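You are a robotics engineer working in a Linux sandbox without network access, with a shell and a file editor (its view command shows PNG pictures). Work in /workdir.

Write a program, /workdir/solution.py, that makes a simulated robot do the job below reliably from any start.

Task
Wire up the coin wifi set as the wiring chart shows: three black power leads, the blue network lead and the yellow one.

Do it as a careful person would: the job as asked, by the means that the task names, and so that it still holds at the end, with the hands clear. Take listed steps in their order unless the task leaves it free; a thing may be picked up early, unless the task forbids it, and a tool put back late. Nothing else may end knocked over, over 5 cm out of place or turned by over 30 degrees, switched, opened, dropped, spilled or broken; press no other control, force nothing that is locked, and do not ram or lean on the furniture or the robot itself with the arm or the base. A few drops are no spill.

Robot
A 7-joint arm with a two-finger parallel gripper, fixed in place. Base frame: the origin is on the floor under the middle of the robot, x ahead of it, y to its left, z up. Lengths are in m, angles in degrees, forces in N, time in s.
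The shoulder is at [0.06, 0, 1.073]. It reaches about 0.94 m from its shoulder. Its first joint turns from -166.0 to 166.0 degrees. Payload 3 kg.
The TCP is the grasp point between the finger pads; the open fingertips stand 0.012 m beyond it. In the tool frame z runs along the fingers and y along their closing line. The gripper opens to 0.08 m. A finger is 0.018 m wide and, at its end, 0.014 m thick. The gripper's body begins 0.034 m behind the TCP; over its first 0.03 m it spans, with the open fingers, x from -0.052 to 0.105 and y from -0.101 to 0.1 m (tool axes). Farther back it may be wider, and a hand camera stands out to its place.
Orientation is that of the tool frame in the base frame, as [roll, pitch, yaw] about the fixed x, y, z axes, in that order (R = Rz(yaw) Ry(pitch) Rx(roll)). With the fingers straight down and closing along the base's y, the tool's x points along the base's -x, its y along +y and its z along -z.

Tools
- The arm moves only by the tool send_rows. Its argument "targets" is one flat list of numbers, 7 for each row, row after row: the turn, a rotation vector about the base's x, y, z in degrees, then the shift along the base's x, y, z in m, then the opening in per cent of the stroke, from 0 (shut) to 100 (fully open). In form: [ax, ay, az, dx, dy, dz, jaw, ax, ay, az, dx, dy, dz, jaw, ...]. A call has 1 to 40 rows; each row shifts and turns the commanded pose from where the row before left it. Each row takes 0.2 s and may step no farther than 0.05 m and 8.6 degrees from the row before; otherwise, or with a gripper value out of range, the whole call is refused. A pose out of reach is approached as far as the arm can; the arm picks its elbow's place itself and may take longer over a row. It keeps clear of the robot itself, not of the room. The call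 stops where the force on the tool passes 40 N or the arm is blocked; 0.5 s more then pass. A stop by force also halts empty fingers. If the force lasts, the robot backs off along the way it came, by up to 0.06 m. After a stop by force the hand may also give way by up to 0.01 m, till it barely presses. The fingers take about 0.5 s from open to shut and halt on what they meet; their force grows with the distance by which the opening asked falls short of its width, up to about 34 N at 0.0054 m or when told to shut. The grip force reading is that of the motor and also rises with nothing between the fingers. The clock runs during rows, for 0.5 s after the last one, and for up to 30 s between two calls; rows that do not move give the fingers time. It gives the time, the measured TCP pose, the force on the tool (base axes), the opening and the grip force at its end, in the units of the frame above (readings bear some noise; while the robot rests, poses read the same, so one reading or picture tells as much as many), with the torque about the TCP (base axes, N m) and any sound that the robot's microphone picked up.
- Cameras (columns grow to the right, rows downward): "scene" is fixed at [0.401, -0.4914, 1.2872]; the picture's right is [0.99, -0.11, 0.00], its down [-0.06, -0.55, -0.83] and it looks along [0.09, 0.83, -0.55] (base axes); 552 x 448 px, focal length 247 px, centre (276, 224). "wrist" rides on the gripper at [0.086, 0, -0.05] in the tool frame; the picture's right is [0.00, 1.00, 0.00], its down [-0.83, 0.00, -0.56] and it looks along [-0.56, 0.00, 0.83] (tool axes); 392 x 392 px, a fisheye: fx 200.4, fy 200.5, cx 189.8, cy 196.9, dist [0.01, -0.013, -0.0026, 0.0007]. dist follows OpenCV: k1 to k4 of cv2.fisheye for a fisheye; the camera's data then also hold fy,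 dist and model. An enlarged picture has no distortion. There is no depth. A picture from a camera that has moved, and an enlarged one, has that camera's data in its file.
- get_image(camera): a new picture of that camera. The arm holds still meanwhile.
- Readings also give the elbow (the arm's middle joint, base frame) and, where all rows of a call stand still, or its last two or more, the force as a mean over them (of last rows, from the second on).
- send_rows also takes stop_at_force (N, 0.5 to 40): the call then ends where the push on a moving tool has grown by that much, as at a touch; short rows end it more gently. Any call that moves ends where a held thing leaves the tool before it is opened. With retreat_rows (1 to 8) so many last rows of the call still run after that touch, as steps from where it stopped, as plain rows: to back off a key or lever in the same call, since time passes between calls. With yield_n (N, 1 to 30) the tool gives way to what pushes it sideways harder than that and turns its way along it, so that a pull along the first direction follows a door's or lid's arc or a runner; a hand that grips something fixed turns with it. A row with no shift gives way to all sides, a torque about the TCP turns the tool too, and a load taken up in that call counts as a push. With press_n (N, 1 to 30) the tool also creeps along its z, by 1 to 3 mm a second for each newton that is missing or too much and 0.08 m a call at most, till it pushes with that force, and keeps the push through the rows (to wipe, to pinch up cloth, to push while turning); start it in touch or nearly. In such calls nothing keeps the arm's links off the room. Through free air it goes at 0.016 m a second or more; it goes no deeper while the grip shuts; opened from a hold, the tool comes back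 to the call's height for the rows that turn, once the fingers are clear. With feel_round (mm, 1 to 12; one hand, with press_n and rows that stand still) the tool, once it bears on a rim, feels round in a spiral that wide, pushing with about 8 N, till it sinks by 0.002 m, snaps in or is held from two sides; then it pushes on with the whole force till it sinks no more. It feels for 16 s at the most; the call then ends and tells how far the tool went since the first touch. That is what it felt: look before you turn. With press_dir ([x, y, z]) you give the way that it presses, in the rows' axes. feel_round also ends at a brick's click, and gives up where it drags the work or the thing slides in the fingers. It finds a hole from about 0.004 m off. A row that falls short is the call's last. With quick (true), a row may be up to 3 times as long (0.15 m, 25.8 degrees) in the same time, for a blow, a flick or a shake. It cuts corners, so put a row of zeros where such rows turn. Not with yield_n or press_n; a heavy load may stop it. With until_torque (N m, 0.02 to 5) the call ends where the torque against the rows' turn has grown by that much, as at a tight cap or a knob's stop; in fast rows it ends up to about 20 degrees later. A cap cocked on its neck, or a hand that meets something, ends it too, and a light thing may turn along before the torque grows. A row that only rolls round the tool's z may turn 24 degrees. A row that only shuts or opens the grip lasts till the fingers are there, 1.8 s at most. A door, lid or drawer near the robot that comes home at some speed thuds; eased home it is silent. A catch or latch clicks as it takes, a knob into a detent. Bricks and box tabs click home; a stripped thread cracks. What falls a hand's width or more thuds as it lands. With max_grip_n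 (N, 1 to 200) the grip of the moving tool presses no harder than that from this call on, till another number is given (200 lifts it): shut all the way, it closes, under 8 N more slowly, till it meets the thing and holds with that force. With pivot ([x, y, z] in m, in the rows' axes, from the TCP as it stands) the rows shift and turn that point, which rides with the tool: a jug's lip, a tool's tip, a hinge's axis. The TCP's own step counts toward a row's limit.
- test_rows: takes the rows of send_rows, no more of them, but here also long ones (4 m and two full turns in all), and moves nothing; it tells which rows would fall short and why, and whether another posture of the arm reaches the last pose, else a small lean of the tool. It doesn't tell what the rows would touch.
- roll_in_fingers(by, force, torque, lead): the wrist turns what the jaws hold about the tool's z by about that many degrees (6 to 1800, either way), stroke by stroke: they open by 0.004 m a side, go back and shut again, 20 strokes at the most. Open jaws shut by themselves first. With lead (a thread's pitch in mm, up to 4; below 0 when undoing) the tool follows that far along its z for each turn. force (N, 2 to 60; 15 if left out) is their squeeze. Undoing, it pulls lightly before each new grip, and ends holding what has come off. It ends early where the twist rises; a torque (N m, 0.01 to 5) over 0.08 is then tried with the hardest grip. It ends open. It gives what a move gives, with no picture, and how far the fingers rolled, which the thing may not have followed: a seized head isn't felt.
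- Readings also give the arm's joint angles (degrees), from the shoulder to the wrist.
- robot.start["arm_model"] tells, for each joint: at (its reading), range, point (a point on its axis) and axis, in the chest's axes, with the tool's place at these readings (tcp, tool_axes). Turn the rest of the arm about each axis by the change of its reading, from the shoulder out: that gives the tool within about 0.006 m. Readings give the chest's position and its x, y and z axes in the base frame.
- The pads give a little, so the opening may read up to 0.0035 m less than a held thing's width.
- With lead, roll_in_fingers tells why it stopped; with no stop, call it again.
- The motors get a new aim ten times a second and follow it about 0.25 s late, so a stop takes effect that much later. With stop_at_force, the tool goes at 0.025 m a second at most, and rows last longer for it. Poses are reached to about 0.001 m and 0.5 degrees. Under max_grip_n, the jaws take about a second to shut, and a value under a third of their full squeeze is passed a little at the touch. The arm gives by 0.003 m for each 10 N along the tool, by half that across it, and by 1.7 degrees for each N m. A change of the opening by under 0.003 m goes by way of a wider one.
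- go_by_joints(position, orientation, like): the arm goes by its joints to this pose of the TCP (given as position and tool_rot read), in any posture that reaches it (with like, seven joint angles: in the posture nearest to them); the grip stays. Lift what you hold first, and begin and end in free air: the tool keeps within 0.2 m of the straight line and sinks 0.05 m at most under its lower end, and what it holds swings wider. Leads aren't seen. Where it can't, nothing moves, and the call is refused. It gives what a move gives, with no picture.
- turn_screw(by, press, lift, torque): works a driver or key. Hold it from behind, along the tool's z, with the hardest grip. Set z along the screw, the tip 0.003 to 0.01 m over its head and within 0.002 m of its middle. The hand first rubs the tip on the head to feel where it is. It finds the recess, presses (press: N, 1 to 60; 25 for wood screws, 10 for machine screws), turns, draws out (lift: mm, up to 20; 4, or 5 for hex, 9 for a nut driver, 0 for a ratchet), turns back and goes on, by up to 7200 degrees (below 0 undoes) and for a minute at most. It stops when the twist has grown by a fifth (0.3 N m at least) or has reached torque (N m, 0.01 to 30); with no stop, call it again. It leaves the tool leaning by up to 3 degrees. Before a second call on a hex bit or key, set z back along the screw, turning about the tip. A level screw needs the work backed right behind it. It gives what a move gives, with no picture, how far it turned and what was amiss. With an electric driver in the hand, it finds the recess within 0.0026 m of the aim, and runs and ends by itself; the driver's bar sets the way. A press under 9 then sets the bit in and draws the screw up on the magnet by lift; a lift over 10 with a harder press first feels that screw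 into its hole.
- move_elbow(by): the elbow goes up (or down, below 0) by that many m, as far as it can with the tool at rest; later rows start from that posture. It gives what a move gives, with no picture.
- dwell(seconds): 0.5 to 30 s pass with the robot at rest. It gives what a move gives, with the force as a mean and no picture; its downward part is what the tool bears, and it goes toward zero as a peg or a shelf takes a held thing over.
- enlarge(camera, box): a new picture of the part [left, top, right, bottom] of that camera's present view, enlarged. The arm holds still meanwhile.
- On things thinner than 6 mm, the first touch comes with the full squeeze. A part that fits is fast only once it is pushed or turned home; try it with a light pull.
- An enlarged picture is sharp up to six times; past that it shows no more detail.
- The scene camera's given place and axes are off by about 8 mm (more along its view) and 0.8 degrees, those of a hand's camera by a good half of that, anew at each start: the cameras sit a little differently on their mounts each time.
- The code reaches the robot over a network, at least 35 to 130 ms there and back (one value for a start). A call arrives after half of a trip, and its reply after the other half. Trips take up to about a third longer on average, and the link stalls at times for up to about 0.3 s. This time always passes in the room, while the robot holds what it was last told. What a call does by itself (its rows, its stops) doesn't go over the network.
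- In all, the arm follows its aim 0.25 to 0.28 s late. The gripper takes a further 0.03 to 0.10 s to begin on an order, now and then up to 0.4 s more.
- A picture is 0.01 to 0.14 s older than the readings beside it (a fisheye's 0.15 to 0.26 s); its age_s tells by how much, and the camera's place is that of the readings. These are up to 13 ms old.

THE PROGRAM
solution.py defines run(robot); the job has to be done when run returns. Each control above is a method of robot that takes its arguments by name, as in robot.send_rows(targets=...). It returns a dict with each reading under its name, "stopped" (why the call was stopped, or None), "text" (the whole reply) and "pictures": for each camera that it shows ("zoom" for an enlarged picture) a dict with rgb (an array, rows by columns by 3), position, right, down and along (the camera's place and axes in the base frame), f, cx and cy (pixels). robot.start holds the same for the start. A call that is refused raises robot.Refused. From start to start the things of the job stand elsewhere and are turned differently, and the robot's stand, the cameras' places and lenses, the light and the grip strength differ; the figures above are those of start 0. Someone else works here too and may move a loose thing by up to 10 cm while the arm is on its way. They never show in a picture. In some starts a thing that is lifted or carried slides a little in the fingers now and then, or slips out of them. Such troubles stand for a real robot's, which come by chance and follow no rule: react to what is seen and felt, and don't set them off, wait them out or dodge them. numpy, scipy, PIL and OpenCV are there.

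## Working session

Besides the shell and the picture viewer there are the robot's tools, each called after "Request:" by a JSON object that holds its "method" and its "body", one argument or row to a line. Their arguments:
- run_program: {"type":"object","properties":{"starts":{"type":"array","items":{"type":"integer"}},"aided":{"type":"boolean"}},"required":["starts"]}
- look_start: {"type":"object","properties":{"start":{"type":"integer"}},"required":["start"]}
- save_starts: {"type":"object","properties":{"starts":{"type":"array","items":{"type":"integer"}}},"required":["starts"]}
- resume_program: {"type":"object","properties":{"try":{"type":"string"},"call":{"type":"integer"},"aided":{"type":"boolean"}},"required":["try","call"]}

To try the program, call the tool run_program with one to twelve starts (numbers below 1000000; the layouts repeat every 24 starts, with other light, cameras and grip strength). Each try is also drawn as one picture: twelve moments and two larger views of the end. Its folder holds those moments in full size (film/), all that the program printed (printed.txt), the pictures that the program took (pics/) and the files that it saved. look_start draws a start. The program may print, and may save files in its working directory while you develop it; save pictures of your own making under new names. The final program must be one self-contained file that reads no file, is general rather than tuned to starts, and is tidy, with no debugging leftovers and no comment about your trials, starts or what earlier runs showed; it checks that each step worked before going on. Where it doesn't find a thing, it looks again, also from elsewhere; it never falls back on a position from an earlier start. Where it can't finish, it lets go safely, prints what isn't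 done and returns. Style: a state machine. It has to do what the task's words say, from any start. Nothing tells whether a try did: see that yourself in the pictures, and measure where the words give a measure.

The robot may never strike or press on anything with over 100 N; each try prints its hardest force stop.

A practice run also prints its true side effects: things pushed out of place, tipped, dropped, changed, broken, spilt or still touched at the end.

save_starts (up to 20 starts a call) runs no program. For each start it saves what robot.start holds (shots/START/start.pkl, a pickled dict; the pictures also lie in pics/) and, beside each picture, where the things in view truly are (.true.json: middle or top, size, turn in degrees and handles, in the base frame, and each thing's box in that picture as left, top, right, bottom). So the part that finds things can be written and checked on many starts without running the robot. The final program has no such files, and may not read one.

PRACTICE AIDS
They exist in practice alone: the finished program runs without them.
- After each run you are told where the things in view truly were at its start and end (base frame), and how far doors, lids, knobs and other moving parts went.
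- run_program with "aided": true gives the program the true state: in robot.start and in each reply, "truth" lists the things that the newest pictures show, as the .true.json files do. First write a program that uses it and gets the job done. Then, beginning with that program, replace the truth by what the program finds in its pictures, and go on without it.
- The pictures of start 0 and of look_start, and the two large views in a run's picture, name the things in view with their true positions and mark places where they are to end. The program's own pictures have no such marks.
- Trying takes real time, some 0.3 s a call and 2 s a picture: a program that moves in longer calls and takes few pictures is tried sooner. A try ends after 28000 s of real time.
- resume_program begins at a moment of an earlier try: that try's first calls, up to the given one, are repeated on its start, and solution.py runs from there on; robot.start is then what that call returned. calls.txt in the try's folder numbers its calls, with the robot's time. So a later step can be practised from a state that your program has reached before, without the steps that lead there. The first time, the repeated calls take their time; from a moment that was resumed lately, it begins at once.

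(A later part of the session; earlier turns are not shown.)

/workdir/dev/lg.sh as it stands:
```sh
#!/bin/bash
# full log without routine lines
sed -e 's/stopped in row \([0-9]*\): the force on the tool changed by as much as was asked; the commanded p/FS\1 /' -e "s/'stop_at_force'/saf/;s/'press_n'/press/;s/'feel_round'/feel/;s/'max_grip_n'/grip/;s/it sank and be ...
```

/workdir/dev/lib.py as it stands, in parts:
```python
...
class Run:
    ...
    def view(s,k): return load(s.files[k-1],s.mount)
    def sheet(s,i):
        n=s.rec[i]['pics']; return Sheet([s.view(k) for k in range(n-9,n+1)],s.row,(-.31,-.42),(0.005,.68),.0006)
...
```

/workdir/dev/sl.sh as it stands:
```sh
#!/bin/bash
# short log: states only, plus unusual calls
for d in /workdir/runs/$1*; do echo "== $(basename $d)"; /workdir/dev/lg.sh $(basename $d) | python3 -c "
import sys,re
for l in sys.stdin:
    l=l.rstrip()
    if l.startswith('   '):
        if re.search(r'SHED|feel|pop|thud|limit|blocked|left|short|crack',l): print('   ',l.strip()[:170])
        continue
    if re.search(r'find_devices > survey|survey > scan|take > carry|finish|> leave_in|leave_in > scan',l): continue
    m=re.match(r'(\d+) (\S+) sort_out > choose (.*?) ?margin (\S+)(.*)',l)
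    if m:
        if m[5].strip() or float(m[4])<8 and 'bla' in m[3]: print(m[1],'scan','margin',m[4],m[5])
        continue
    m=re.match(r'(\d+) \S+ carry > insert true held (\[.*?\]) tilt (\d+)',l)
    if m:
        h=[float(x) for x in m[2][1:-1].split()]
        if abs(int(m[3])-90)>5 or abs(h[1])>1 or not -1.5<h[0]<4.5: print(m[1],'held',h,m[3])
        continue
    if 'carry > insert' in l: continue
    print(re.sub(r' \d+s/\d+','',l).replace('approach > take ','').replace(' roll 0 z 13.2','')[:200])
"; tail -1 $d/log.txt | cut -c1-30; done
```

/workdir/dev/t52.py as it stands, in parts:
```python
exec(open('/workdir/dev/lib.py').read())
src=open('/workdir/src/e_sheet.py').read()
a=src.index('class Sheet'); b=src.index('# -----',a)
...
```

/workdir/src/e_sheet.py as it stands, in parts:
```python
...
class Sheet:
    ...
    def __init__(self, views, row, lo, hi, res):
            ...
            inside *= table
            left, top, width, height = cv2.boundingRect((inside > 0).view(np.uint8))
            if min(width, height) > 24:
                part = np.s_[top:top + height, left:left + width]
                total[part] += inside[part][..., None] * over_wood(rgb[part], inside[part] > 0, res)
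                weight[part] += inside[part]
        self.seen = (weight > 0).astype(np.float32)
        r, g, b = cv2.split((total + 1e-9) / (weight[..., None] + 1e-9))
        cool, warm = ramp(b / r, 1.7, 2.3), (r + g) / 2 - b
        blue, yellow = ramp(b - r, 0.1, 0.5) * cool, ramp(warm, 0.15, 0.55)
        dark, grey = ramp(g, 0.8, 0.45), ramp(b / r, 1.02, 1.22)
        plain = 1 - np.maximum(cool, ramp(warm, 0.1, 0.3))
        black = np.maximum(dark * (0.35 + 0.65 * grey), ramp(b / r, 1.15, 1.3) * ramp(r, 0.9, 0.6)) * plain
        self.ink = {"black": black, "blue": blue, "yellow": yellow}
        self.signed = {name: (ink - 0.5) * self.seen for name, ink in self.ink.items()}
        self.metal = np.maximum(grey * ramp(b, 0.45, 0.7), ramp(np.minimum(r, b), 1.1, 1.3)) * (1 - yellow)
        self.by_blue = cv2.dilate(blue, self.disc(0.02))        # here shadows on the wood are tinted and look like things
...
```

Request:
{"method": "run_program", "body": {
  "starts": [71,66,68,57,56,49,72,73,74,75,76,77],
  "aided": true
}}

```text
start 71: the program ran to its end; ended at 725 s after 551 calls; force stops 0; side effects: none; picture: runs/045_start71/film.png
truly, at the start (base frame, m): power lead middle [0.358, 0.589, 0.742]; power plug middle [0.492, 0.494, 0.746], turned -100.0 degrees; power plug middle [0.5, 0.534, 0.746], turned -100.0 degrees; power lead middle [0.48, 0.216, 0.741]; power plug middle [0.435, 0.371, 0.746], turned 9.0 degrees; power plug middle [0.475, 0.377, 0.746], turned 9.0 degrees; power lead middle [0.178, 0.503, 0.742]; power plug middle [0.297, 0.394, 0.746], turned -125.0 degrees; power plug middle [0.32, 0.427, 0.746], turned -125.0 degrees; blue network lead middle [0.146, 0.64, 0.742]; blue network plug middle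 [0.275, 0.548, 0.746], turned -118.0 degrees; blue network plug middle [0.294, 0.584, 0.746], turned -118.0 degrees; yellow network lead middle [0.526, 0.452, 0.743]; yellow network plug middle [0.412, 0.45, 0.746], turned 81.0 degrees; yellow network plug middle [0.418, 0.489, 0.746], turned 81.0 degrees
truly, at the end (base frame, m): power lead middle [0.383, 0.521, 0.757]; power plug middle [0.414, 0.641, 0.766], turned -47.0 degrees; power plug middle [0.567, 0.489, 0.766], turned -45.0 degrees; power lead middle [0.545, 0.374, 0.749]; power plug middle [0.45, 0.605, 0.766], turned -44.0 degrees; power plug middle [0.773, 0.282, 0.766], turned -46.0 degrees; power lead middle [0.304, 0.576, 0.75]; power plug middle [0.291, 0.764, 0.765], turned -44.0 degrees; power plug middle [0.485, 0.57, 0.766], turned -45.0 degrees; blue network lead middle [0.391, 0.503, 0.75]; blue network plug middle [0.61, 0.448, 0.766], turned -45.0 degrees; blue network plug middle [0.334, 0.723, 0.766], turned -45.0 degrees; yellow network lead middle [0.607, 0.324, 0.755]; yellow network plug middle [0.736, 0.322, 0.766], turned 135.0 degrees; yellow network plug middle [0.653, 0.405, 0.766], turned -45.0 degrees
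plugged 10 tries [2, 2, 3, 2, 3]

start 66: the program ran to its end; ended at 907 s after 691 calls; force stops 0; side effects: none; picture: runs/045_start66/film.png
truly, at the start (base frame, m): power lead middle [0.201, 0.643, 0.742]; power plug middle [0.283, 0.504, 0.746], turned -142.0 degrees; power plug middle [0.314, 0.528, 0.746], turned -142.0 degrees; power lead middle [0.426, 0.261, 0.742]; power plug middle [0.306, 0.37, 0.746], turned 41.0 degrees; power plug middle [0.336, 0.396, 0.746], turned 41.0 degrees; power lead middle [0.123, 0.534, 0.743]; power plug middle [0.199, 0.391, 0.746], turned -146.0 degrees; power plug middle [0.228, 0.414, 0.746], turned -138.0 degrees; blue network lead middle [0.087, 0.625, 0.743]; blue network plug middle [0.193, 0.511, 0.746], turned -130.0 degrees; blue network plug middle [0.221, 0.536, 0.746], turned -131.0 degrees; yellow network lead middle [0.484, 0.365, 0.743]; yellow network plug middle [0.381, 0.414, 0.746], turned 55.0 degrees; yellow network plug middle [0.405, 0.446, 0.746], turned 55.0 degrees
truly, at the end (base frame, m): power lead middle [0.129, 0.635, 0.752]; power plug middle [0.308, 0.606, 0.766], turned -46.0 degrees; power plug middle [0.114, 0.8, 0.766], turned -44.0 degrees; power lead middle [0.367, 0.41, 0.748]; power plug middle [0.273, 0.64, 0.765], turned -43.0 degrees; power plug middle [0.597, 0.317, 0.766], turned -46.0 degrees; power lead middle [0.307, 0.498, 0.765]; power plug middle [0.39, 0.524, 0.766], turned -45.0 degrees; power plug middle [0.238, 0.675, 0.766], turned -41.0 degrees; blue network lead middle [0.269, 0.598, 0.764]; blue network plug middle [0.433, 0.483, 0.765], turned 134.0 degrees; blue network plug middle [0.158, 0.759, 0.766], turned -45.0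 degrees; yellow network lead middle [0.443, 0.362, 0.753]; yellow network plug middle [0.559, 0.358, 0.766], turned -45.0 degrees; yellow network plug middle [0.476, 0.44, 0.765], turned -45.0 degrees
plugged 10 tries [2, 2, 2, 8, 2]

start 68: the program ran to its end; ended at 587 s after 495 calls; force stops 0; side effects: none; picture: runs/045_start68/film.png
truly, at the start (base frame, m): power lead middle [0.18, 0.665, 0.742]; power plug middle [0.271, 0.539, 0.746], turned -149.0 degrees; power plug middle [0.306, 0.56, 0.746], turned -149.0 degrees; power lead middle [0.408, 0.215, 0.742]; power plug middle [0.331, 0.357, 0.746], turned 21.0 degrees; power plug middle [0.368, 0.372, 0.746], turned 21.0 degrees; power lead middle [0.124, 0.508, 0.742]; power plug middle [0.214, 0.393, 0.746], turned -160.0 degrees; power plug middle [0.252, 0.407, 0.746], turned -160.0 degrees; blue network lead middle [0.115, 0.646, 0.742]; blue network plug middle [0.174, 0.51, 0.746], turned -168.0 degrees; blue network plug middle [0.213, 0.518, 0.746], turned -168.0 degrees; yellow network lead middle [0.444, 0.417, 0.743]; yellow network plug middle [0.336, 0.453, 0.746], turned 61.0 degrees; yellow network plug middle [0.356, 0.488, 0.746], turned 61.0 degrees
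truly, at the end (base frame, m): power lead middle [0.167, 0.605, 0.75]; power plug middle [0.149, 0.764, 0.766], turned -45.0 degrees; power plug middle [0.344, 0.57, 0.766], turned -45.0 degrees; power lead middle [0.401, 0.375, 0.749]; power plug middle [0.309, 0.605, 0.766], turned -45.0 degrees; power plug middle [0.632, 0.282, 0.766], turned -46.0 degrees; power lead middle [0.249, 0.453, 0.752]; power plug middle [0.425, 0.489, 0.766], turned -45.0 degrees; power plug middle [0.273, 0.641, 0.766], turned -46.0 degrees; blue network lead middle [0.262, 0.524, 0.759]; blue network plug middle [0.469, 0.448, 0.766], turned -46.0 degrees; blue network plug middle [0.193, 0.723, 0.766], turned -44.0 degrees; yellow network lead middle [0.467, 0.332, 0.753]; yellow network plug middle [0.594, 0.322, 0.766], turned -45.0 degrees; yellow network plug middle [0.511, 0.405, 0.767], turned -46.0 degrees
plugged 10 tries [2, 2, 2, 2, 3]

start 57: the program ran to its end; ended at 1062 s after 759 calls; force stops 0; side effects: none; picture: runs/045_start57/film.png
truly, at the start (base frame, m): power lead middle [0.161, 0.632, 0.742]; power plug middle [0.279, 0.521, 0.746], turned -126.0 degrees; power plug middle [0.302, 0.553, 0.746], turned -127.0 degrees; power lead middle [0.383, 0.203, 0.742]; power plug middle [0.299, 0.341, 0.746], turned 25.0 degrees; power plug middle [0.335, 0.357, 0.746], turned 25.0 degrees; power lead middle [0.108, 0.498, 0.742]; power plug middle [0.193, 0.36, 0.746], turned -141.0 degrees; power plug middle [0.224, 0.385, 0.746], turned -141.0 degrees; blue network lead middle [0.255, 0.587, 0.744]; blue network plug middle [0.286, 0.437, 0.746], turned -162.0 degrees; blue network plug middle [0.324, 0.45, 0.746], turned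 -162.0 degrees; yellow network lead middle [0.475, 0.313, 0.743]; yellow network plug middle [0.397, 0.396, 0.746], turned 33.0 degrees; yellow network plug middle [0.431, 0.418, 0.746], turned 33.0 degrees
truly, at the end (base frame, m): power lead middle [0.411, 0.42, 0.752]; power plug middle [0.273, 0.641, 0.766], turned -44.0 degrees; power plug middle [0.632, 0.282, 0.766], turned -46.0 degrees; power lead middle [0.255, 0.44, 0.751]; power plug middle [0.308, 0.605, 0.765], turned -44.0 degrees; power plug middle [0.425, 0.489, 0.766], turned -46.0 degrees; power lead middle [0.144, 0.576, 0.753]; power plug middle [0.343, 0.57, 0.766], turned -45.0 degrees; power plug middle [0.149, 0.765, 0.766], turned -45.0 degrees; blue network lead middle [0.28, 0.541, 0.756]; blue network plug middle [0.469, 0.448, 0.766], turned -45.0 degrees; blue network plug middle [0.193, 0.724, 0.766], turned -45.0 degrees; yellow network lead middle [0.475, 0.289, 0.749]; yellow network plug middle [0.511, 0.405, 0.765], turned -45.0 degrees; yellow network plug middle [0.594, 0.323, 0.765], turned -45.0 degrees
plugged 10 tries [5, 5, 4, 2, 2]

start 56: the program ran to its end; ended at 844 s after 633 calls; force stops 0; side effects: none; picture: runs/045_start56/film.png
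truly, at the start (base frame, m): power lead middle [0.56, 0.326, 0.742]; power plug middle [0.523, 0.169, 0.746], turned 174.0 degrees; power plug middle [0.563, 0.165, 0.746], turned 174.0 degrees; power lead middle [0.53, -0.206, 0.742]; power plug middle [0.436, -0.074, 0.746], turned 30.0 degrees; power plug middle [0.459, -0.062, 0.746], turned 29.0 degrees; power lead middle [0.488, 0.179, 0.745]; power plug middle [0.407, 0.042, 0.746], turned 158.0 degrees; power plug middle [0.445, 0.027, 0.746], turned 158.0 degrees; blue network lead middle [0.399, 0.317, 0.742]; blue network plug middle [0.418, 0.16, 0.746], turned -166.0 degrees; blue network plug middle [0.457, 0.169, 0.746], turned -166.0 degrees; yellow network lead middle [0.539, -0.079, 0.743]; yellow network plug middle [0.513, 0.031, 0.746], turned 4.0 degrees; yellow network plug middle [0.553, 0.035, 0.746], turned 3.0 degrees
truly, at the end (base frame, m): power lead middle [0.459, 0.242, 0.749]; power plug middle [0.596, 0.11, 0.765], turned -91.0 degrees; power plug middle [0.596, 0.385, 0.766], turned -90.0 degrees; power lead middle [0.527, -0.072, 0.758]; power plug middle [0.596, 0.159, 0.766], turned 92.0 degrees; power plug middle [0.596, -0.298, 0.766], turned -91.0 degrees; power lead middle [0.467, 0.118, 0.754]; power plug middle [0.595, -0.006, 0.767], turned -89.0 degrees; power plug middle [0.596, 0.21, 0.766], turned -89.0 degrees; blue network lead middle [0.527, 0.127, 0.756]; blue network plug middle [0.598, 0.325, 0.766], turned -90.0 degrees; blue network plug middle [0.598, -0.065, 0.766], turned -90.0 degrees; yellow network lead middle [0.491, -0.185, 0.751]; yellow network plug middle [0.598, -0.125, 0.766], turned -90.0 degrees; yellow network plug middle [0.598, -0.242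, 0.766], turned -90.0 degrees
plugged 10 tries [3, 5, 2, 2, 3]

start 49: the program ran to its end; ended at 1116 s after 818 calls; force stops 0; side effects: none; picture: runs/045_start49/film.png
truly, at the start (base frame, m): power lead middle [0.255, 0.695, 0.743]; power plug middle [0.365, 0.576, 0.746], turned -130.0 degrees; power plug middle [0.39, 0.606, 0.746], turned -130.0 degrees; power lead middle [0.581, 0.303, 0.742]; power plug middle [0.443, 0.389, 0.746], turned 51.0 degrees; power plug middle [0.468, 0.42, 0.746], turned 51.0 degrees; power lead middle [0.149, 0.658, 0.742]; power plug middle [0.258, 0.538, 0.746], turned -131.0 degrees; power plug middle [0.284, 0.569, 0.746], turned -131.0 degrees; blue network lead middle [0.33, 0.606, 0.742]; blue network plug middle [0.44, 0.492, 0.746], turned -129.0 degrees; blue network plug middle [0.465, 0.524, 0.746], turned -129.0 degrees; yellow network lead middle [0.611, 0.403, 0.743]; yellow network plug middle [0.505, 0.444, 0.746], turned 59.0 degrees; yellow network plug middle [0.526, 0.478, 0.746], turned 59.0 degrees
truly, at the end (base frame, m): power lead middle [0.365, 0.503, 0.75]; power plug middle [0.531, 0.524, 0.766], turned 135.0 degrees; power plug middle [0.379, 0.676, 0.765], turned 137.0 degrees; power lead middle [0.509, 0.418, 0.753]; power plug middle [0.415, 0.641, 0.766], turned -44.0 degrees; power plug middle [0.738, 0.317, 0.766], turned -46.0 degrees; power lead middle [0.251, 0.601, 0.749]; power plug middle [0.45, 0.605, 0.766], turned -45.0 degrees; power plug middle [0.255, 0.8, 0.765], turned -45.0 degrees; blue network lead middle [0.439, 0.544, 0.767]; blue network plug middle [0.574, 0.483, 0.766], turned -46.0 degrees; blue network plug middle [0.299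, 0.758, 0.765], turned -43.0 degrees; yellow network lead middle [0.585, 0.339, 0.755]; yellow network plug middle [0.7, 0.358, 0.766], turned -45.0 degrees; yellow network plug middle [0.617, 0.441, 0.766], turned -47.0 degrees
plugged 10 tries [2, 2, 3, 7, 3]

start 72: the program ran to its end; ended at 611 s after 497 calls; force stops 0; side effects: none; picture: runs/045_start72/film.png
truly, at the start (base frame, m): power lead middle [0.35, 0.571, 0.742]; power plug middle [0.443, 0.447, 0.746], turned -149.0 degrees; power plug middle [0.477, 0.467, 0.746], turned -149.0 degrees; power lead middle [0.536, 0.285, 0.744]; power plug middle [0.385, 0.346, 0.746], turned 63.0 degrees; power plug middle [0.406, 0.38, 0.746], turned 58.0 degrees; power lead middle [0.151, 0.391, 0.68]; power plug middle [0.28, 0.343, 0.746], turned 73.0 degrees; power plug middle [0.273, 0.386, 0.746], turned 86.0 degrees; blue network lead middle [0.248, 0.555, 0.742]; blue network plug middle [0.344, 0.429, 0.746], turned -136.0 degrees; blue network plug middle [0.372, 0.457, 0.746], turned -136.0 degrees; yellow network lead middle [0.555, 0.286, 0.744]; yellow network plug middle [0.481, 0.381, 0.746], turned 29.0 degrees; yellow network plug middle [0.534, 0.394, 0.746], turned 28.0 degrees
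truly, at the end (base frame, m): power lead middle [0.35, 0.482, 0.766]; power plug middle [0.379, 0.605, 0.766], turned -45.0 degrees; power plug middle [0.531, 0.453, 0.767], turned 137.0 degrees; power lead middle [0.516, 0.348, 0.76]; power plug middle [0.738, 0.246, 0.766], turned -45.0 degrees; power plug middle [0.415, 0.57, 0.766], turned -44.0 degrees; power lead middle [0.269, 0.549, 0.751]; power plug middle [0.255, 0.729, 0.766], turned 135.0 degrees; power plug middle [0.45, 0.535, 0.766], turned -46.0 degrees; blue network lead middle [0.386, 0.475, 0.768]; blue network plug middle [0.574, 0.412, 0.766], turned -44.0 degrees; blue network plug middle [0.299, 0.688, 0.766], turned -44.0 degrees; yellow network lead middle [0.597, 0.282, 0.758]; yellow network plug middle [0.7, 0.287, 0.766], turned -45.0 degrees; yellow network plug middle [0.617, 0.37, 0.766], turned -45.0 degrees
plugged 10 tries [2, 2, 2, 2, 4]

start 73: the program ran to its end; ended at 1031 s after 759 calls; force stops 0; side effects: none; picture: runs/045_start73/film.png
truly, at the start (base frame, m): power lead middle [0.255, 0.695, 0.743]; power plug middle [0.365, 0.576, 0.746], turned -130.0 degrees; power plug middle [0.39, 0.606, 0.746], turned -130.0 degrees; power lead middle [0.581, 0.303, 0.742]; power plug middle [0.443, 0.389, 0.746], turned 51.0 degrees; power plug middle [0.468, 0.42, 0.746], turned 51.0 degrees; power lead middle [0.149, 0.658, 0.742]; power plug middle [0.258, 0.538, 0.746], turned -131.0 degrees; power plug middle [0.284, 0.569, 0.746], turned -131.0 degrees; blue network lead middle [0.33, 0.606, 0.742]; blue network plug middle [0.44, 0.492, 0.746], turned -129.0 degrees; blue network plug middle [0.465, 0.524, 0.746], turned -129.0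 degrees; yellow network lead middle [0.611, 0.403, 0.743]; yellow network plug middle [0.505, 0.444, 0.746], turned 59.0 degrees; yellow network plug middle [0.526, 0.478, 0.746], turned 59.0 degrees
truly, at the end (base frame, m): power lead middle [0.329, 0.572, 0.75]; power plug middle [0.379, 0.675, 0.766], turned 137.0 degrees; power plug middle [0.531, 0.524, 0.766], turned 134.0 degrees; power lead middle [0.509, 0.413, 0.75]; power plug middle [0.415, 0.64, 0.766], turned -43.0 degrees; power plug middle [0.738, 0.317, 0.766], turned -47.0 degrees; power lead middle [0.26, 0.613, 0.753]; power plug middle [0.256, 0.8, 0.766], turned -45.0 degrees; power plug middle [0.449, 0.606, 0.766], turned -46.0 degrees; blue network lead middle [0.383, 0.581, 0.759]; blue network plug middle [0.575, 0.483, 0.766], turned -46.0 degrees; blue network plug middle [0.299, 0.759, 0.766], turned -45.0 degrees; yellow network lead middle [0.617, 0.326, 0.752]; yellow network plug middle [0.7, 0.358, 0.766], turned -45.0 degrees; yellow network plug middle [0.617, 0.44, 0.766], turned -45.0 degrees
plugged 10 tries [2, 4, 4, 6, 2]

start 74: the program ran to its end; ended at 559 s after 462 calls; force stops 0; side effects: none; picture: runs/045_start74/film.png
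truly, at the start (base frame, m): power lead middle [0.319, 0.554, 0.742]; power plug middle [0.442, 0.45, 0.746], turned -123.0 degrees; power plug middle [0.464, 0.483, 0.746], turned -123.0 degrees; power lead middle [0.448, 0.164, 0.739]; power plug middle [0.384, 0.312, 0.746], turned 15.0 degrees; power plug middle [0.422, 0.323, 0.746], turned 15.0 degrees; power lead middle [0.1, 0.545, 0.742]; power plug middle [0.214, 0.427, 0.746], turned -129.0 degrees; power plug middle [0.232, 0.459, 0.746], turned -123.0 degrees; blue network lead middle [0.122, 0.579, 0.744]; blue network plug middle [0.26, 0.501, 0.746], turned -118.0 degrees; blue network plug middle [0.275, 0.538, 0.746], turned -111.0 degrees; yellow network lead middle [0.389, 0.318, 0.743]; yellow network plug middle [0.346, 0.423, 0.746], turned 12.0 degrees; yellow network plug middle [0.385, 0.432, 0.746], turned 12.0 degrees
truly, at the end (base frame, m): power lead middle [0.373, 0.514, 0.749]; power plug middle [0.531, 0.454, 0.766], turned -46.0 degrees; power plug middle [0.379, 0.606, 0.766], turned -45.0 degrees; power lead middle [0.508, 0.34, 0.748]; power plug middle [0.414, 0.57, 0.766], turned -45.0 degrees; power plug middle [0.738, 0.247, 0.766], turned -47.0 degrees; power lead middle [0.253, 0.527, 0.748]; power plug middle [0.449, 0.535, 0.766], turned -45.0 degrees; power plug middle [0.255, 0.729, 0.766], turned -45.0 degrees; blue network lead middle [0.353, 0.467, 0.751]; blue network plug middle [0.575, 0.413, 0.766], turned -45.0 degrees; blue network plug middle [0.299, 0.688, 0.766], turned -45.0 degrees; yellow network lead middle [0.589, 0.26, 0.751]; yellow network plug middle [0.7, 0.287, 0.765], turned 135.0 degrees; yellow network plug middle [0.617, 0.37, 0.766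], turned -45.0 degrees
plugged 10 tries [2, 2, 2, 2, 2]

start 75: the program ran to its end; ended at 760 s after 616 calls; force stops 0; side effects: none; picture: runs/045_start75/film.png
truly, at the start (base frame, m): power lead middle [0.117, 0.664, 0.742]; power plug middle [0.205, 0.538, 0.746], turned -153.0 degrees; power plug middle [0.241, 0.556, 0.746], turned -153.0 degrees; power lead middle [0.332, 0.312, 0.742]; power plug middle [0.237, 0.444, 0.746], turned 29.0 degrees; power plug middle [0.272, 0.463, 0.746], turned 29.0 degrees; power lead middle [0.007, 0.494, 0.742]; power plug middle [0.113, 0.371, 0.746], turned -132.0 degrees; power plug middle [0.14, 0.401, 0.746], turned -132.0 degrees; blue network lead middle [-0.012, 0.63, 0.742]; blue network plug middle [0.102, 0.52, 0.746], turned -127.0 degrees; blue network plug middle [0.126, 0.552, 0.746], turned -127.0 degrees; yellow network lead middle [0.459, 0.331, 0.743]; yellow network plug middle [0.353, 0.373, 0.746], turned 58.0 degrees; yellow network plug middle [0.374, 0.407, 0.746], turned 58.0 degrees
truly, at the end (base frame, m): power lead middle [0.179, 0.471, 0.749]; power plug middle [0.202, 0.641, 0.766], turned -45.0 degrees; power plug middle [0.354, 0.489, 0.766], turned -45.0 degrees; power lead middle [0.345, 0.39, 0.757]; power plug middle [0.561, 0.282, 0.766], turned -46.0 degrees; power plug middle [0.238, 0.605, 0.766], turned -44.0 degrees; power lead middle [0.08, 0.559, 0.749]; power plug middle [0.273, 0.57, 0.765], turned -45.0 degrees; power plug middle [0.079, 0.764, 0.766], turned -45.0 degrees; blue network lead middle [0.177, 0.503, 0.752]; blue network plug middle [0.398, 0.448, 0.766], turned -45.0 degrees; blue network plug middle [0.122,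 0.723, 0.766], turned -45.0 degrees; yellow network lead middle [0.412, 0.286, 0.762]; yellow network plug middle [0.44, 0.405, 0.766], turned -45.0 degrees; yellow network plug middle [0.523, 0.323, 0.766], turned -45.0 degrees
plugged 10 tries [5, 2, 2, 3, 4]

start 76: the program ran to its end; ended at 748 s after 616 calls; force stops 0; side effects: none; picture: runs/045_start76/film.png
truly, at the start (base frame, m): power lead middle [0.282, 0.608, 0.742]; power lead middle [0.526, 0.224, 0.742]; power plug middle [0.39, 0.312, 0.746], turned 50.0 degrees; power plug middle [0.416, 0.343, 0.746], turned 50.0 degrees; power lead middle [0.222, 0.477, 0.742]; power plug middle [0.307, 0.349, 0.746], turned -155.0 degrees; power plug middle [0.344, 0.366, 0.746], turned -155.0 degrees; blue network lead middle [0.156, 0.645, 0.742]; blue network plug middle [0.259, 0.524, 0.746], turned -132.0 degrees; blue network plug middle [0.286, 0.554, 0.746], turned -132.0 degrees; yellow network lead middle [0.576, 0.346, 0.743]; yellow network plug middle [0.471, 0.391, 0.746], turned 57.0 degrees; yellow network plug middle [0.493, 0.424, 0.746], turned 57.0 degrees
truly, at the end (base frame, m): power lead middle [0.341, 0.464, 0.75]; power plug middle [0.531, 0.454, 0.767], turned -46.0 degrees; power plug middle [0.379, 0.605, 0.766], turned -45.0 degrees; power lead middle [0.509, 0.341, 0.749]; power plug middle [0.415, 0.57, 0.766], turned -45.0 degrees; power plug middle [0.738, 0.246, 0.766], turned -46.0 degrees; power lead middle [0.274, 0.532, 0.75]; power plug middle [0.256, 0.729, 0.766], turned -44.0 degrees; power plug middle [0.45, 0.535, 0.765], turned -45.0 degrees; blue network lead middle [0.364, 0.484, 0.752]; blue network plug middle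 [0.299, 0.688, 0.766], turned -45.0 degrees; blue network plug middle [0.575, 0.412, 0.766], turned -45.0 degrees; yellow network lead middle [0.637, 0.286, 0.75]; yellow network plug middle [0.617, 0.37, 0.765], turned 135.0 degrees; yellow network plug middle [0.7, 0.287, 0.766], turned -45.0 degrees
plugged 10 tries [2, 2, 3, 5, 3]

start 77: the program ran to its end; ended at 755 s after 578 calls; force stops 0; side effects: none; picture: runs/045_start77/film.png
truly, at the start (base frame, m): power lead middle [0.377, 0.588, 0.761]; power plug middle [0.422, 0.452, 0.746], turned -158.0 degrees; power plug middle [0.459, 0.467, 0.746], turned -158.0 degrees; power lead middle [0.597, 0.244, 0.742]; power plug middle [0.444, 0.297, 0.746], turned 64.0 degrees; power plug middle [0.462, 0.333, 0.746], turned 64.0 degrees; power lead middle [0.242, 0.462, 0.742]; power plug middle [0.322, 0.322, 0.746], turned -143.0 degrees; power plug middle [0.355, 0.346, 0.746], turned -143.0 degrees; blue network lead middle [0.274, 0.571, 0.742]; blue network plug middle [0.33, 0.423, 0.746], turned -152.0 degrees; blue network plug middle [0.366, 0.442, 0.746], turned -152.0 degrees; yellow network lead middle [0.589, 0.342, 0.743]; yellow network plug middle [0.494, 0.405, 0.746], turned 46.0 degrees; yellow network plug middle [0.522, 0.433, 0.746], turned 46.0 degrees
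truly, at the end (base frame, m): power lead middle [0.362, 0.491, 0.749]; power plug middle [0.379, 0.605, 0.766], turned -45.0 degrees; power plug middle [0.531, 0.453, 0.766], turned -56.0 degrees; power lead middle [0.541, 0.369, 0.761]; power plug middle [0.738, 0.246, 0.766], turned -46.0 degrees; power plug middle [0.415, 0.57, 0.766], turned 136.0 degrees; power lead middle [0.248, 0.541, 0.749]; power plug middle [0.45, 0.535, 0.766], turned -45.0 degrees; power plug middle [0.255, 0.729, 0.766], turned -45.0 degrees; blue network lead middle [0.362, 0.473, 0.751]; blue network plug middle [0.575, 0.412, 0.766], turned -45.0 degrees; blue network plug middle [0.299, 0.688, 0.766], turned -45.0 degrees; yellow network lead middle [0.581, 0.254, 0.751]; yellow network plug middle [0.617, 0.37, 0.766], turned -45.0 degrees; yellow network plug middle [0.7, 0.287, 0.766], turned -45.0 degrees
plugged 10 tries [2, 2, 4, 2, 2]
```

```bash
cd /workdir && ls runs/045_start57 runs/045_start57/film | head -40; cat dev/t48.py; dev/sl.sh 045_start57 | cut -c1-170; cat src/f_cables.py
```

```text
runs/045_start57:
calls.txt
film
film.png
log.txt
pics
printed.txt
rec.pkl
solution.py

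runs/045_start57/film:
00_0s.png
01_35s.png
02_75s.png
03_115s.png
04_167s.png
05_240s.png
06_357s.png
07_494s.png
08_677s.png
09_801s.png
10_939s.png
11_1062s.png
exec(open('/workdir/dev/lib.py').read())
import pickle
for d in sorted(sum((glob.glob(f'/workdir/runs/{r}_*') for r in sys.argv[1:]),[])):
    rec=pickle.load(open(d+'/rec.pkl','rb'))[-1]; f=Frame(rec['o'],rec['yaw']); out=[]
    for t in rec['truth']:
        if 'plug' not in t['name']: continue
        p=f.local(t['centre']); s=min(SOCKETS,key=lambda s:abs(SOCKETS[s][1]-p[1]))
        if p[2]>.02: out.append(f"{s[0]+s.split()[-1][0]+s.split()[1][:2]}:{p[0]*1000:.0f},{(p[1]-SOCKETS[s][1])*1000:.0f},{(t['yaw']-f.yaw+45)%90-45:.0f}°")
    print(os.path.basename(d)[4:],' '.join(sorted(out)))
== 045_start57
48 bla(-170,30,70|0.57) -> aerial 24 V cost 0.0  roll 0 z 13.6
91 bla(-208,42,70|0.58) -> hub 24 V cost 0.0  roll 0 z 13.6
128 scan margin 4.1  MISPAIRED
128 choose > unplug
    138 send {} [-49.2 225.3  31.1] F [-0.2 -0.1  0.5] 0.0109  pop
138 unplug > lay_down
    139 send {} [-174.7  460.2   77.1] F [ 0.6  0.3 -0.1] 0.0108  pop
144 lay_down > scan to bla(-180,470,64|-1.87) at [-180.5  471.1]
157 scan > check_socket ['aerial 24 V']
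168 check_socket > scan
181 scan margin 2.3 
185 bla(-180,474,67|0.55) -> hub 24 V cost 0.0  roll 0 z 13.6
    SHED 1 [-181.2  472.6  118.8] [66.2 -0.1  0.2]
198 take > hoist gap 0.0109 held [ 2.2  0.  -7.4]
205 hoist > carry landing bla(-170,-230,-94|-1.80)
233 scan margin 5.4  MISPAIRED
233 choose > unplug
    243 send {} [-50.5 225.9  32.6] F [-1.   0.8  0. ] 0.0106  pop
243 unplug > hoist
250 hoist > carry landing bla(-170,-230,-94|-1.80)
259 held [4.7, 0.2, -6.6] 90
278 scan margin 5.4  MISPAIRED
282 bla(-54,192,-84|0.50) -> aerial 24 V cost 3.6  roll 8 z 16.8
    SHED -1 [-100.   193.1  120.8] [-74.1  -0.1   0.1]
    SHED 1 [-100.2  192.5  119.6] [-73.4   0.   -0.2]
332 scan margin 5.4  MISPAIRED
336 approach > choose bla(-228,130,-96|0.51) -> modem 9 V cost 0.1  roll 0 z 13.6
346 pinch > shift bla(-63,-135,-61|0.69) s 141 at [-136.2   11.3] gap 0.0033
354 shift > scan to bla(-180,-180,-82|-2.01) at [-203.2  -15.8]
367 scan margin 2.4  MISPAIRED MISSING
372 bla(-135,137,-159|0.46) -> hub 5 V cost 0.0  roll 0 z 13.6
    SHED -1 [-134.8  137.3  118.9] [182.3  -0.   -0. ]
    SHED 1 [-134.2  137.3  120.7] [181.6   0.1  -0.2]
    402 send {press: 18, feel: 4} [-11.7 275.4  33. ] F [-0.6  0.3 -0.5] 0.0109 stopped in row 10: sank  snap
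420 scan margin 0.4  MISPAIRED MISSING
424 bla(-171,-176,-71|0.50) -> timer 5 V cost 0.0  roll 0 z 13.6
457 scan margin 2.9  MISPAIRED MISSING
461 pinch > choose bla(-264,134,-129|0.37) s 45 at [-237.2  197.6] gap 0.0146
473 pinch > shift bla(-264,134,-129|0.37) s 69 at [-229.8  220.4] gap 0.0035
479 shift > scan to bla(-210,100,-93|-1.91) at [-206.7  193.7]
492 scan margin 7.2  MISPAIRED
496 bla(-211,106,-95|0.66) -> modem 9 V cost 0.0  roll 0 z 13.6
    SHED 1 [-210.3  108.7  119.6] [-78.   -0.1   0. ]
    521 send {press: 18, feel: 4} [-15.3 450.7  34.2] F [-0.3 -0.6  0.9] 0.011 stopped in row 10: sank  snap
540 scan margin 6.9  MISPAIRED
544 bla(-273,146,-100|0.38) -> hub 9 V cost 0.9  roll 0 z 14.2
561 held [8.1, -0.1, -10.2] 91
585 blu(-111,106,-114|1.00) -> modem LAN cost 1.3  roll 0 z 13.6
    SHED 1 [-111.5  105.9  120.5] [-82.5   0.3   0.1]
634 blu(-171,121,-97|0.97) -> timer NET IN cost 0.0  roll 0 z 13.6
648 held [4.7, -0.1, -8.6] 90
671 yel(-100,12,78|0.96) -> timer NET OUT cost 1.5  roll -4 z 15.5
681 take > hoist gap 0.0143 held [ 2.4  0.  -9. ]
688 hoist > carry landing yel(-130,-310,-88|-1.22)
697 held [5.5, -0.3, -9.6] 93
720 yel(-137,-270,-53|0.76) -> aerial LAN cost 0.0  roll 0 z 13.6
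739 held [4.5, 0.4, -8.6] 94
    741 send {press: 18, feel: 4} [ -14.6 -176.5   32.9] F [ 0.4 -0.4 -0.2] 0.0144 stopped in row 10: sank  snap
759 1061s/1089 finish > None 


# ---------------------------------------------------------------- following cables

CABLE_LENGTH = {"black": 0.555, "blue": 0.535, "yellow": 0.358}      # from boot to boot
PLUG_LENGTH = 0.048
STRIDE = 0.003


def cable_costs(sheet, colour, plugs):
    """What it costs to follow a cable across each spot: nothing on it, a little where it may be hidden."""
    own = cv2.GaussianBlur(sheet.ink[colour], (0, 0), 0.001 / sheet.res)
    cover = np.max([ink for name, ink in sheet.ink.items() if name != colour], axis=0)
    bodies = np.zeros(sheet.shape, np.float32)
    for plug in plugs:
        for part in plug.parts()[:2]:
            k = (sheet.flat(part) - sheet.lo) / sheet.res
            cv2.fillConvexPoly(bodies, cv2.convexHull(np.round(k[:, ::-1]).astype(np.int32)), 1)
    cover = cv2.dilate(np.maximum(cover, bodies), np.ones((3, 3)))
    return np.minimum(3 * ramp(own * (1 - bodies), 0.8, 0.0) ** 2, 3 - 2.4 * cover)


def follow(sheet, costs, colour, plug, others):
    """Follow the cable from a plug along all its likely ways.

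    Gives the best (cost, path) to each of the other plugs, the (cost, path) of ways that leave the picture,
    and the path as far as the cable shows clearly.
    """
    turns = np.radians([-28, -16, -8, -3, 0, 3, 8, 16, 28])
    bend = 1.5 * abs(turns) + 7 * turns ** 2
    mouths = np.array([sheet.flat(other.rear()) for other in others]).reshape(-1, 2)
    inward = np.radians([other.yaw for other in others])
    xy = sheet.flat(plug.rear()) + np.array([[0, 0], [1, 0], [-1, 0], [0, 1], [0, -1]]) * 0.0015
    way, cost = np.full(5, np.radians(plug.yaw + 180)), np.zeros(5)
    trail, joins, exits, clearest = [], {}, {}, (np.inf,)

    def path(step, k):
        points = []
        for places, parents in trail[step::-1]:
            points.append(places[k])
            k = parents[k]
        return np.array(points[::-1])

    for step in range(int(1.2 * CABLE_LENGTH[colour] / STRIDE)):
        parent = np.repeat(np.arange(len(way)), len(turns))
        way, cost = (way[:, None] + turns).ravel(), (cost[:, None] + bend).ravel()
        xy = xy[parent] + STRIDE * np.c_[np.cos(way), np.sin(way)]
        k = tuple(np.clip(np.round((xy - sheet.lo) / sheet.res).astype(int), 0, np.array(sheet.shape) - 1).T)
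        cost = cost + costs[k]
        order = np.argsort(cost)
        order = order[cost[order] < cost.min() + 14]
        cells = np.floor(np.c_[xy / 0.0012, way % (2 * np.pi) / 0.14])[order] @ [1e7, 1e3, 1]
        keep = order[np.sort(np.unique(cells, return_index=True)[1])][:900]
        gone = (sheet.seen[k] == 0)[keep] | (xy[keep] < sheet.lo).any(1) | (xy[keep] > sheet.place(sheet.shape)).any(1)
        xy, way, cost = xy[keep], way[keep], cost[keep]
        trail.append((xy, parent[keep]))
        if step * STRIDE < CABLE_LENGTH[colour]:
            clearest = min(clearest, (cost[0] - 0.4 * step, step, 0))
        for i in np.flatnonzero(gone)[:20]:
            spot = tuple(np.round(xy[i] / 0.01))
            if cost[i] < exits.get(spot, (np.inf,))[0]:
                exits[spot] = cost[i], step, i
        miss = np.linalg.norm(xy[:, None] - mouths, axis=2)
        total = cost[:, None] + (miss / 0.003) ** 2 + 14 * (1 - np.cos(way[:, None] - inward))
        total += min((((step + 1) * STRIDE - CABLE_LENGTH[colour]) / 0.014) ** 2, 12)
        for j, i in enumerate(total.argmin(0)):
            if miss[i, j] < 0.006 and total[i, j] < joins.get(j, (np.inf,))[0]:
                joins[j] = total[i, j], step, i
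        cost = np.where(gone, np.inf, cost)
        if cost.min() > 90:
            break
    return ({j: (c, path(step, i)) for j, (c, step, i) in joins.items()},
            [(c, path(step, i)) for c, step, i in sorted(exits.values())[:6]], path(*clearest[1:]))


def course(sheet, plug, mate, plugs):
    """Points along a lead from a plug's tip on. Where that plug wasn't found, the lead is followed from its mate."""
    start = plug or mate
    joins, _, path = follow(sheet, cable_costs(sheet, start.colour, plugs), start.colour, start, [mate] if plug and mate else [])
    if joins and joins[0][0] < 45:
        path = joins[0][1]
    elif plug and len(path) > 7:
        ways = unit(path[3:] - path[:-3])
        path = path[:3 + np.r_[(ways[3:] * ways[:-3]).sum(1) < 0.78, True].argmax()]
    if plug:
        way, unseen = heading(plug.yaw)[:2], 0.0
    else:
        path = path[::-1]
        way, unseen = unit(path[0] - path[:6][-1]), CABLE_LENGTH[mate.colour] - len(path) * STRIDE
    return np.vstack([path[0] + np.arange(PLUG_LENGTH + unseen, 0, -STRIDE)[:, None] * way, path])


def link_costs(sheet, ends, plugs):
    """For each two black plugs, how unlikely it looks that one cable joins them."""
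    costs, links = cable_costs(sheet, "black", plugs), np.full((6, 6), 32.0)
    traced = [follow(sheet, costs, "black", end, ends) for end in ends]
    for i, j in itertools.combinations(range(len(ends)), 2):
        ways = [50.0] + [traced[a][0][b][0] for a, b in ((i, j), (j, i)) if b in traced[a][0]]
        for (cost_a, a), (cost_b, b) in itertools.product(traced[i][1], traced[j][1]):
            apart = np.linalg.norm(a[-1] - b[-1])
            if apart > 0.003 and (len(a) + len(b)) * STRIDE + apart < CABLE_LENGTH["black"] + 0.02:
                ways.append(cost_a + cost_b + 14 + 20 * apart)
        links[i, j] = links[j, i] = min(ways)
    return links


class Pairing:
    """Which of the six black plugs share a lead, judged from the cables and from how the plugs have moved."""

    ORDERS = np.array(list(itertools.permutations(range(6))))
    WAYS = np.array([m for m in ORDERS if (m[m] == range(6)).all() and (m != range(6)).all()])

    def __init__(self):
        self.ends, self.handled, self.cost = None, [], np.zeros(len(self.WAYS))

    def moved(self, plug, now):
        """The hand has taken this plug and left it as now (None: nobody knows where)."""
        for i, end in enumerate(self.ends or ()):
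            if plug and end is plug:
                self.ends[i] = now
                self.handled.append(i)

    def update(self, sheet, plugs):
        """Match the plugs with those of the last look; where that leaves a doubt, follow the cables."""
        found = [plug for plug in plugs if plug.colour == "black"]
        ends = (found + [None] * 6)[:6]

        def apart(old, new):
            return np.array([[a.offset(b) if a and b else np.nan for b in new] for a in old])

        if self.ends is None:
            beside = np.nan_to_num(np.clip((apart(ends, ends) - 0.05) / 0.015, 0, 5), nan=3)
            cost = beside[range(6), self.WAYS].sum(1) / 2
        else:
            lost, fixed = np.moveaxis([[(bool(a) != bool(b), a in plugs and a is not b) for b in ends] for a in self.ends], 2, 0)
            to_lose = np.array([[min(end.p[0] - TABLE_EDGE, 0.15) if end and end.p[0] < -0.2 else 0.15] for end in self.ends])
            surprise = np.log1p((np.nan_to_num(apart(self.ends, ends)) + to_lose.clip(0.01) * lost) / 0.003) + 10 * fixed
            cost = np.full(len(self.WAYS), np.inf)
            same = (self.WAYS[:, self.ORDERS][:, None] == self.ORDERS[:, self.WAYS].swapaxes(0, 1)).all(3)
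            for k, way in enumerate(self.WAYS):
                move = surprise * np.where(np.isin(way, self.handled), 2.4, 3.8)[:, None]     # a handled plug drags its mate
                total = self.cost[k] + move[range(6), self.ORDERS].sum(1)
                cost = np.minimum(cost, np.where(same[:, k], total, np.inf).min(1))
        if np.sort(cost)[1] < cost.min() + 12:
            seen = link_costs(sheet, found, plugs)[range(6), self.WAYS].sum(1) / 2
            cost = cost + 0.5 * np.maximum(seen - seen.min() - 3, 0)
        self.ends, self.handled, self.cost = ends, [], np.minimum(cost - cost.min(), 25)

    def pairs(self):
        return [(self.ends[i], self.ends[j]) for i, j in enumerate(self.WAYS[self.cost.argmin()]) if i < j]
```

```bash
cd /workdir && dev/lg.sh 045_start57 | grep sort_out | head -4 | cut -c1-330; cat dev/t58.py; python3 dev/t58.py 045_start57 0 1 2
```

```text
44 35s/42 sort_out > choose bla(-94,188,-82|0.66) bla(-228,130,-97|0.66) bla(-268,134,-97|0.65) bla(-207,45,69|0.58) bla(-170,31,69|0.57) bla(-54,192,-81|0.50) blu(-147,124,-116|1.03) blu(-112,106,-117|0.99) yel(-99,12,77|0.97) yel(-60,4,77|0.96)  margin 9.1
87 87s/89 sort_out > choose bla(-228,130,-97|0.68) bla(-268,134,-97|0.67) bla(-94,187,-82|0.65) bla(-208,44,70|0.58) bla(-54,192,-81|0.49) blu(-147,124,-116|1.03) blu(-111,106,-116|0.99) yel(-60,4,78|0.96) yel(-99,12,78|0.95)  margin 9.4
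128 137s/138 sort_out > choose bla(-228,130,-97|0.67) bla(-268,134,-97|0.64) bla(-94,187,-83|0.52) bla(-54,192,-80|0.49) blu(-147,124,-117|1.02) blu(-112,106,-117|0.97) yel(-99,12,78|0.96) yel(-60,4,77|0.95)  margin 4.1 MISPAIRED
181 204s/197 sort_out > choose bla(-21,-80,-62|0.67) bla(-94,187,-82|0.65) bla(-268,134,-97|0.64) bla(-228,130,-97|0.64) bla(-179,475,67|0.55) bla(-54,192,-80|0.50) blu(-147,124,-116|1.01) blu(-111,106,-116|0.87) yel(-99,12,77|0.96) yel(-60,4,78|0.78)  margin 2.3
exec(open('/workdir/dev/lib.py').read())
r=Run(sys.argv[1]); ims=[]
for i in map(int,sys.argv[2:]):
    sh=r.sheet(i); ims+= [cv2.resize(r.photo(i,.001),(970,350)), cv2.resize(draw(sh,r.loose(i,sh),show(sh))[::-1,::-1],(1100,315))]
save(tile(ims,2))
```

View /workdir/v/a.png

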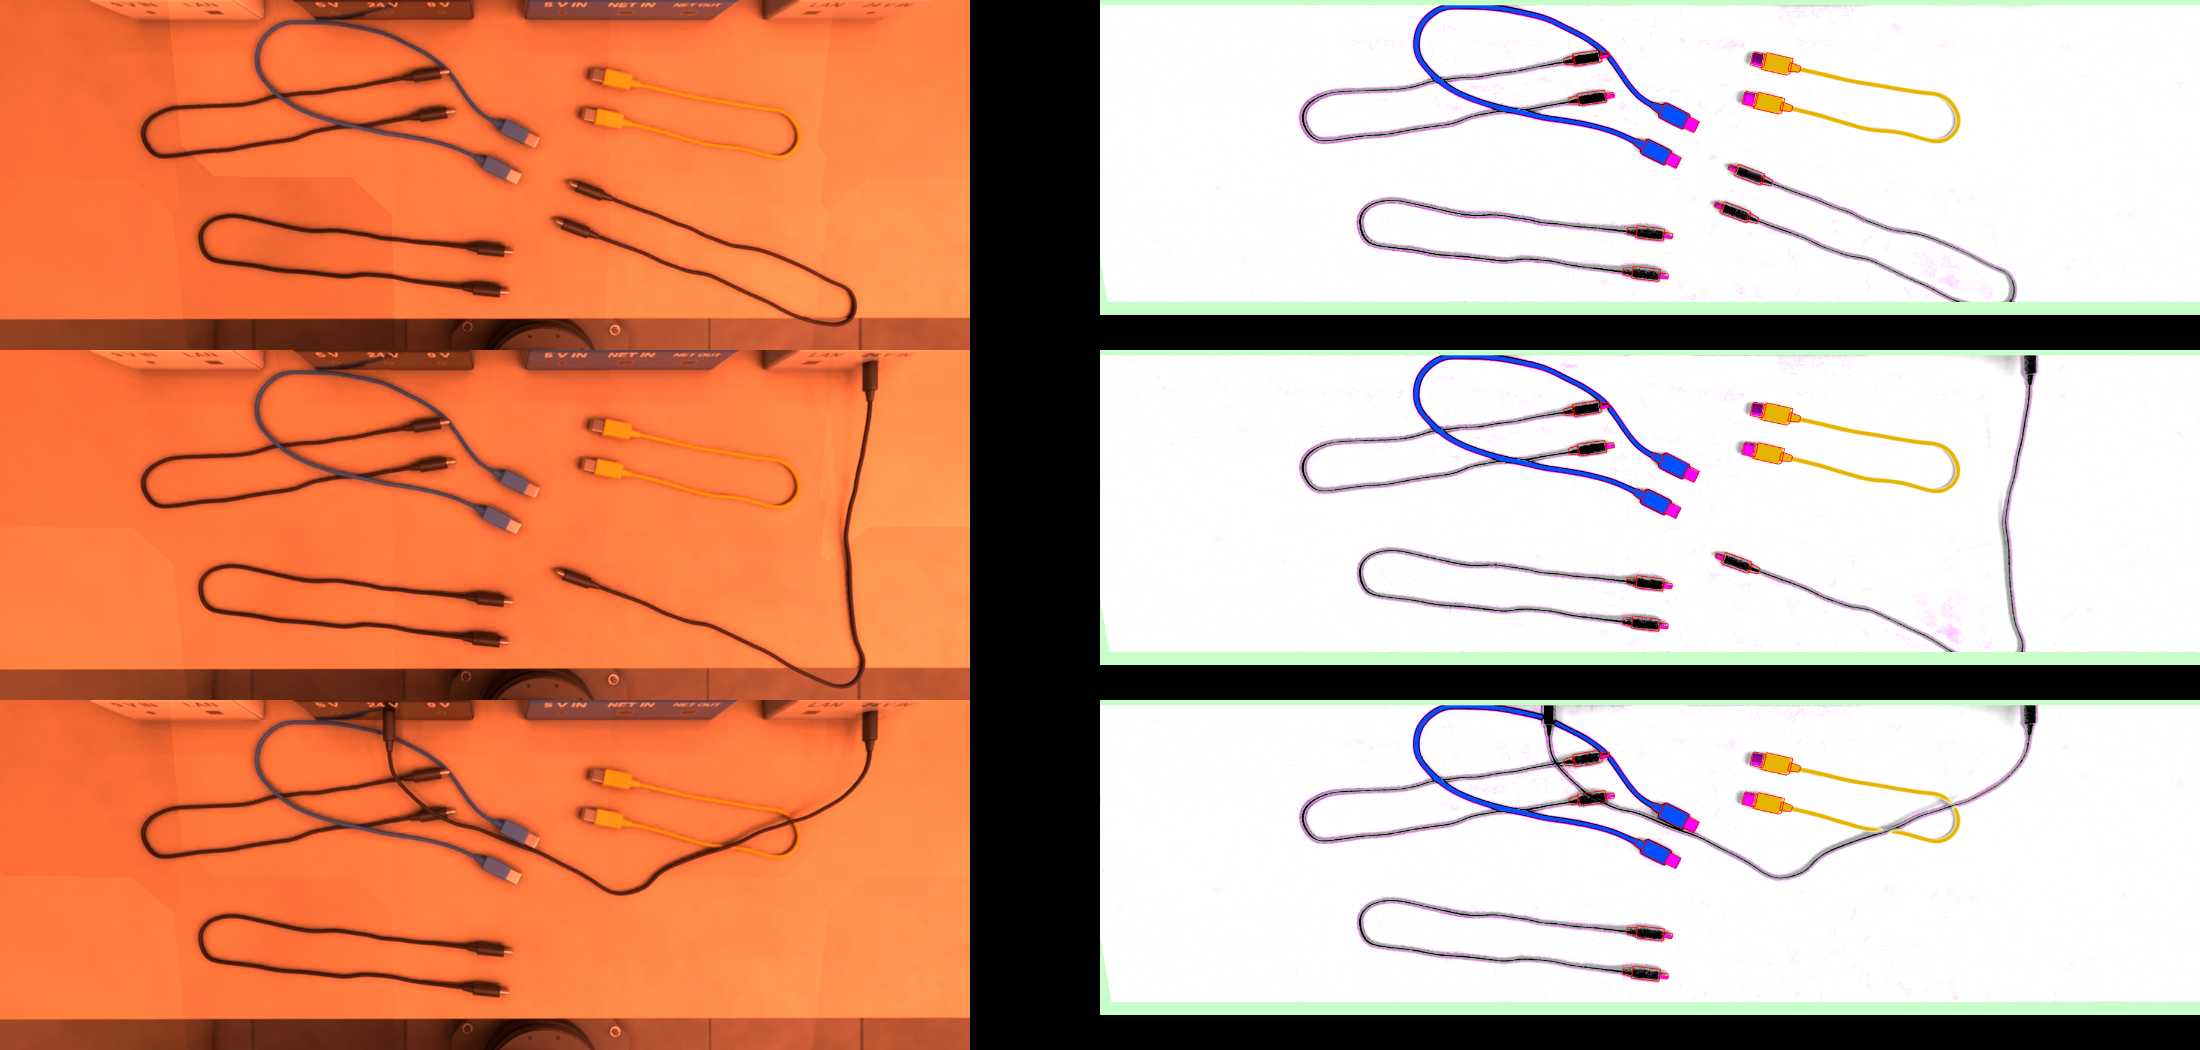

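```bash
cd /workdir && cat > dev/t76.py <<'E'
exec(open('/workdir/dev/lib.py').read())
src=open('/workdir/src/e_sheet.py').read().replace("cool, warm =","self.rgb=np.dstack([r,g,b]); cool, warm =")
exec(src)
for name in sys.argv[1:]:
    R=Run(name); sh=R.sheet(0); r,g,b=cv2.split(sh.rgb)
    m=(g<.6)&(sh.ink['blue']<.05)&(cv2.dilate(sh.ink['blue']+sh.ink['yellow'],np.ones((15,15)))<.3)&(sh.seen>0)
    thick=cv2.dilate(cv2.erode(m.view(np.uint8),np.ones((13,13))),np.ones((25,25)))>0
    core=m&~thick&(g<=cv2.erode(g,np.ones((5,5)))+.06)
    body=cv2.erode(m.view(np.uint8),np.ones((13,13)))>0
    v=R.view(R.rec[0]['pics']-5).rgb.reshape(-1,3)
    print(name,'wood',np.median(v,0),'cable',np.median(sh.rgb[core],0),'b/g',np.median((b/g)[core]).round(2),'ink',np.median(sh.ink['black'][core]).round(2),'| body',np.median(sh.rgb[body],0),np.median(sh.ink['black'][body]).round(2))
E
python3 dev/t76.py 045_start57 045_start56 045_start49 045_start66 045_start68 045_start71 045_start72 045_start73 045_start74 045_start75 045_start76 045_start77
```

```text
045_start57 wood [254. 122.  62.] cable [0.2912 0.2851 0.2786] b/g 0.98 ink 0.35 | body [0.3255 0.3303 0.4051] 1.0
045_start56 wood [216. 197. 155.] cable [0.2757 0.2891 0.3254] b/g 1.12 ink 0.83 | body [0.3004 0.3281 0.3939] 1.0
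045_start49 wood [222. 194. 147.] cable [0.2653 0.2729 0.2971] b/g 1.08 ink 0.58 | body [0.2967 0.3255 0.3993] 1.0
045_start66 wood [198. 177. 138.] cable [0.2417 0.2452 0.2614] b/g 1.06 ink 0.52 | body [0.3024 0.3308 0.4053] 1.0
045_start68 wood [163. 155. 127.] cable [0.2922 0.3081 0.3503] b/g 1.14 ink 0.94 | body [0.3675 0.4001 0.4968] 1.0
045_start71 wood [193. 161. 121.] cable [0.2793 0.2846 0.3127] b/g 1.1 ink 0.67 | body [0.2465 0.2628 0.3155] 1.0
045_start72 wood [206. 183. 142.] cable [0.2795 0.2906 0.3251] b/g 1.1 ink 0.72 | body [0.2734 0.2977 0.3602] 1.0
045_start73 wood [191. 169. 129.] cable [0.2445 0.2485 0.2673] b/g 1.07 ink 0.56 | body [0.2876 0.3146 0.3908] 1.0
045_start74 wood [145. 131. 100.] cable [0.272  0.2835 0.3195] b/g 1.13 ink 0.85 | body [0.2585 0.2839 0.3528] 1.0
045_start75 wood [175. 159. 123.] cable [0.2898 0.3031 0.343 ] b/g 1.14 ink 0.91 | body [0.332  0.3654 0.4537] 1.0
045_start76 wood [188. 170. 132.] cable [0.2354 0.2416 0.262 ] b/g 1.07 ink 0.59 | body [0.2646 0.2869 0.3522] 1.0
045_start77 wood [169. 152. 121.] cable [0.26   0.2706 0.307 ] b/g 1.12 ink 0.78 | body [0.2862 0.3126 0.379 ] 1.0
```

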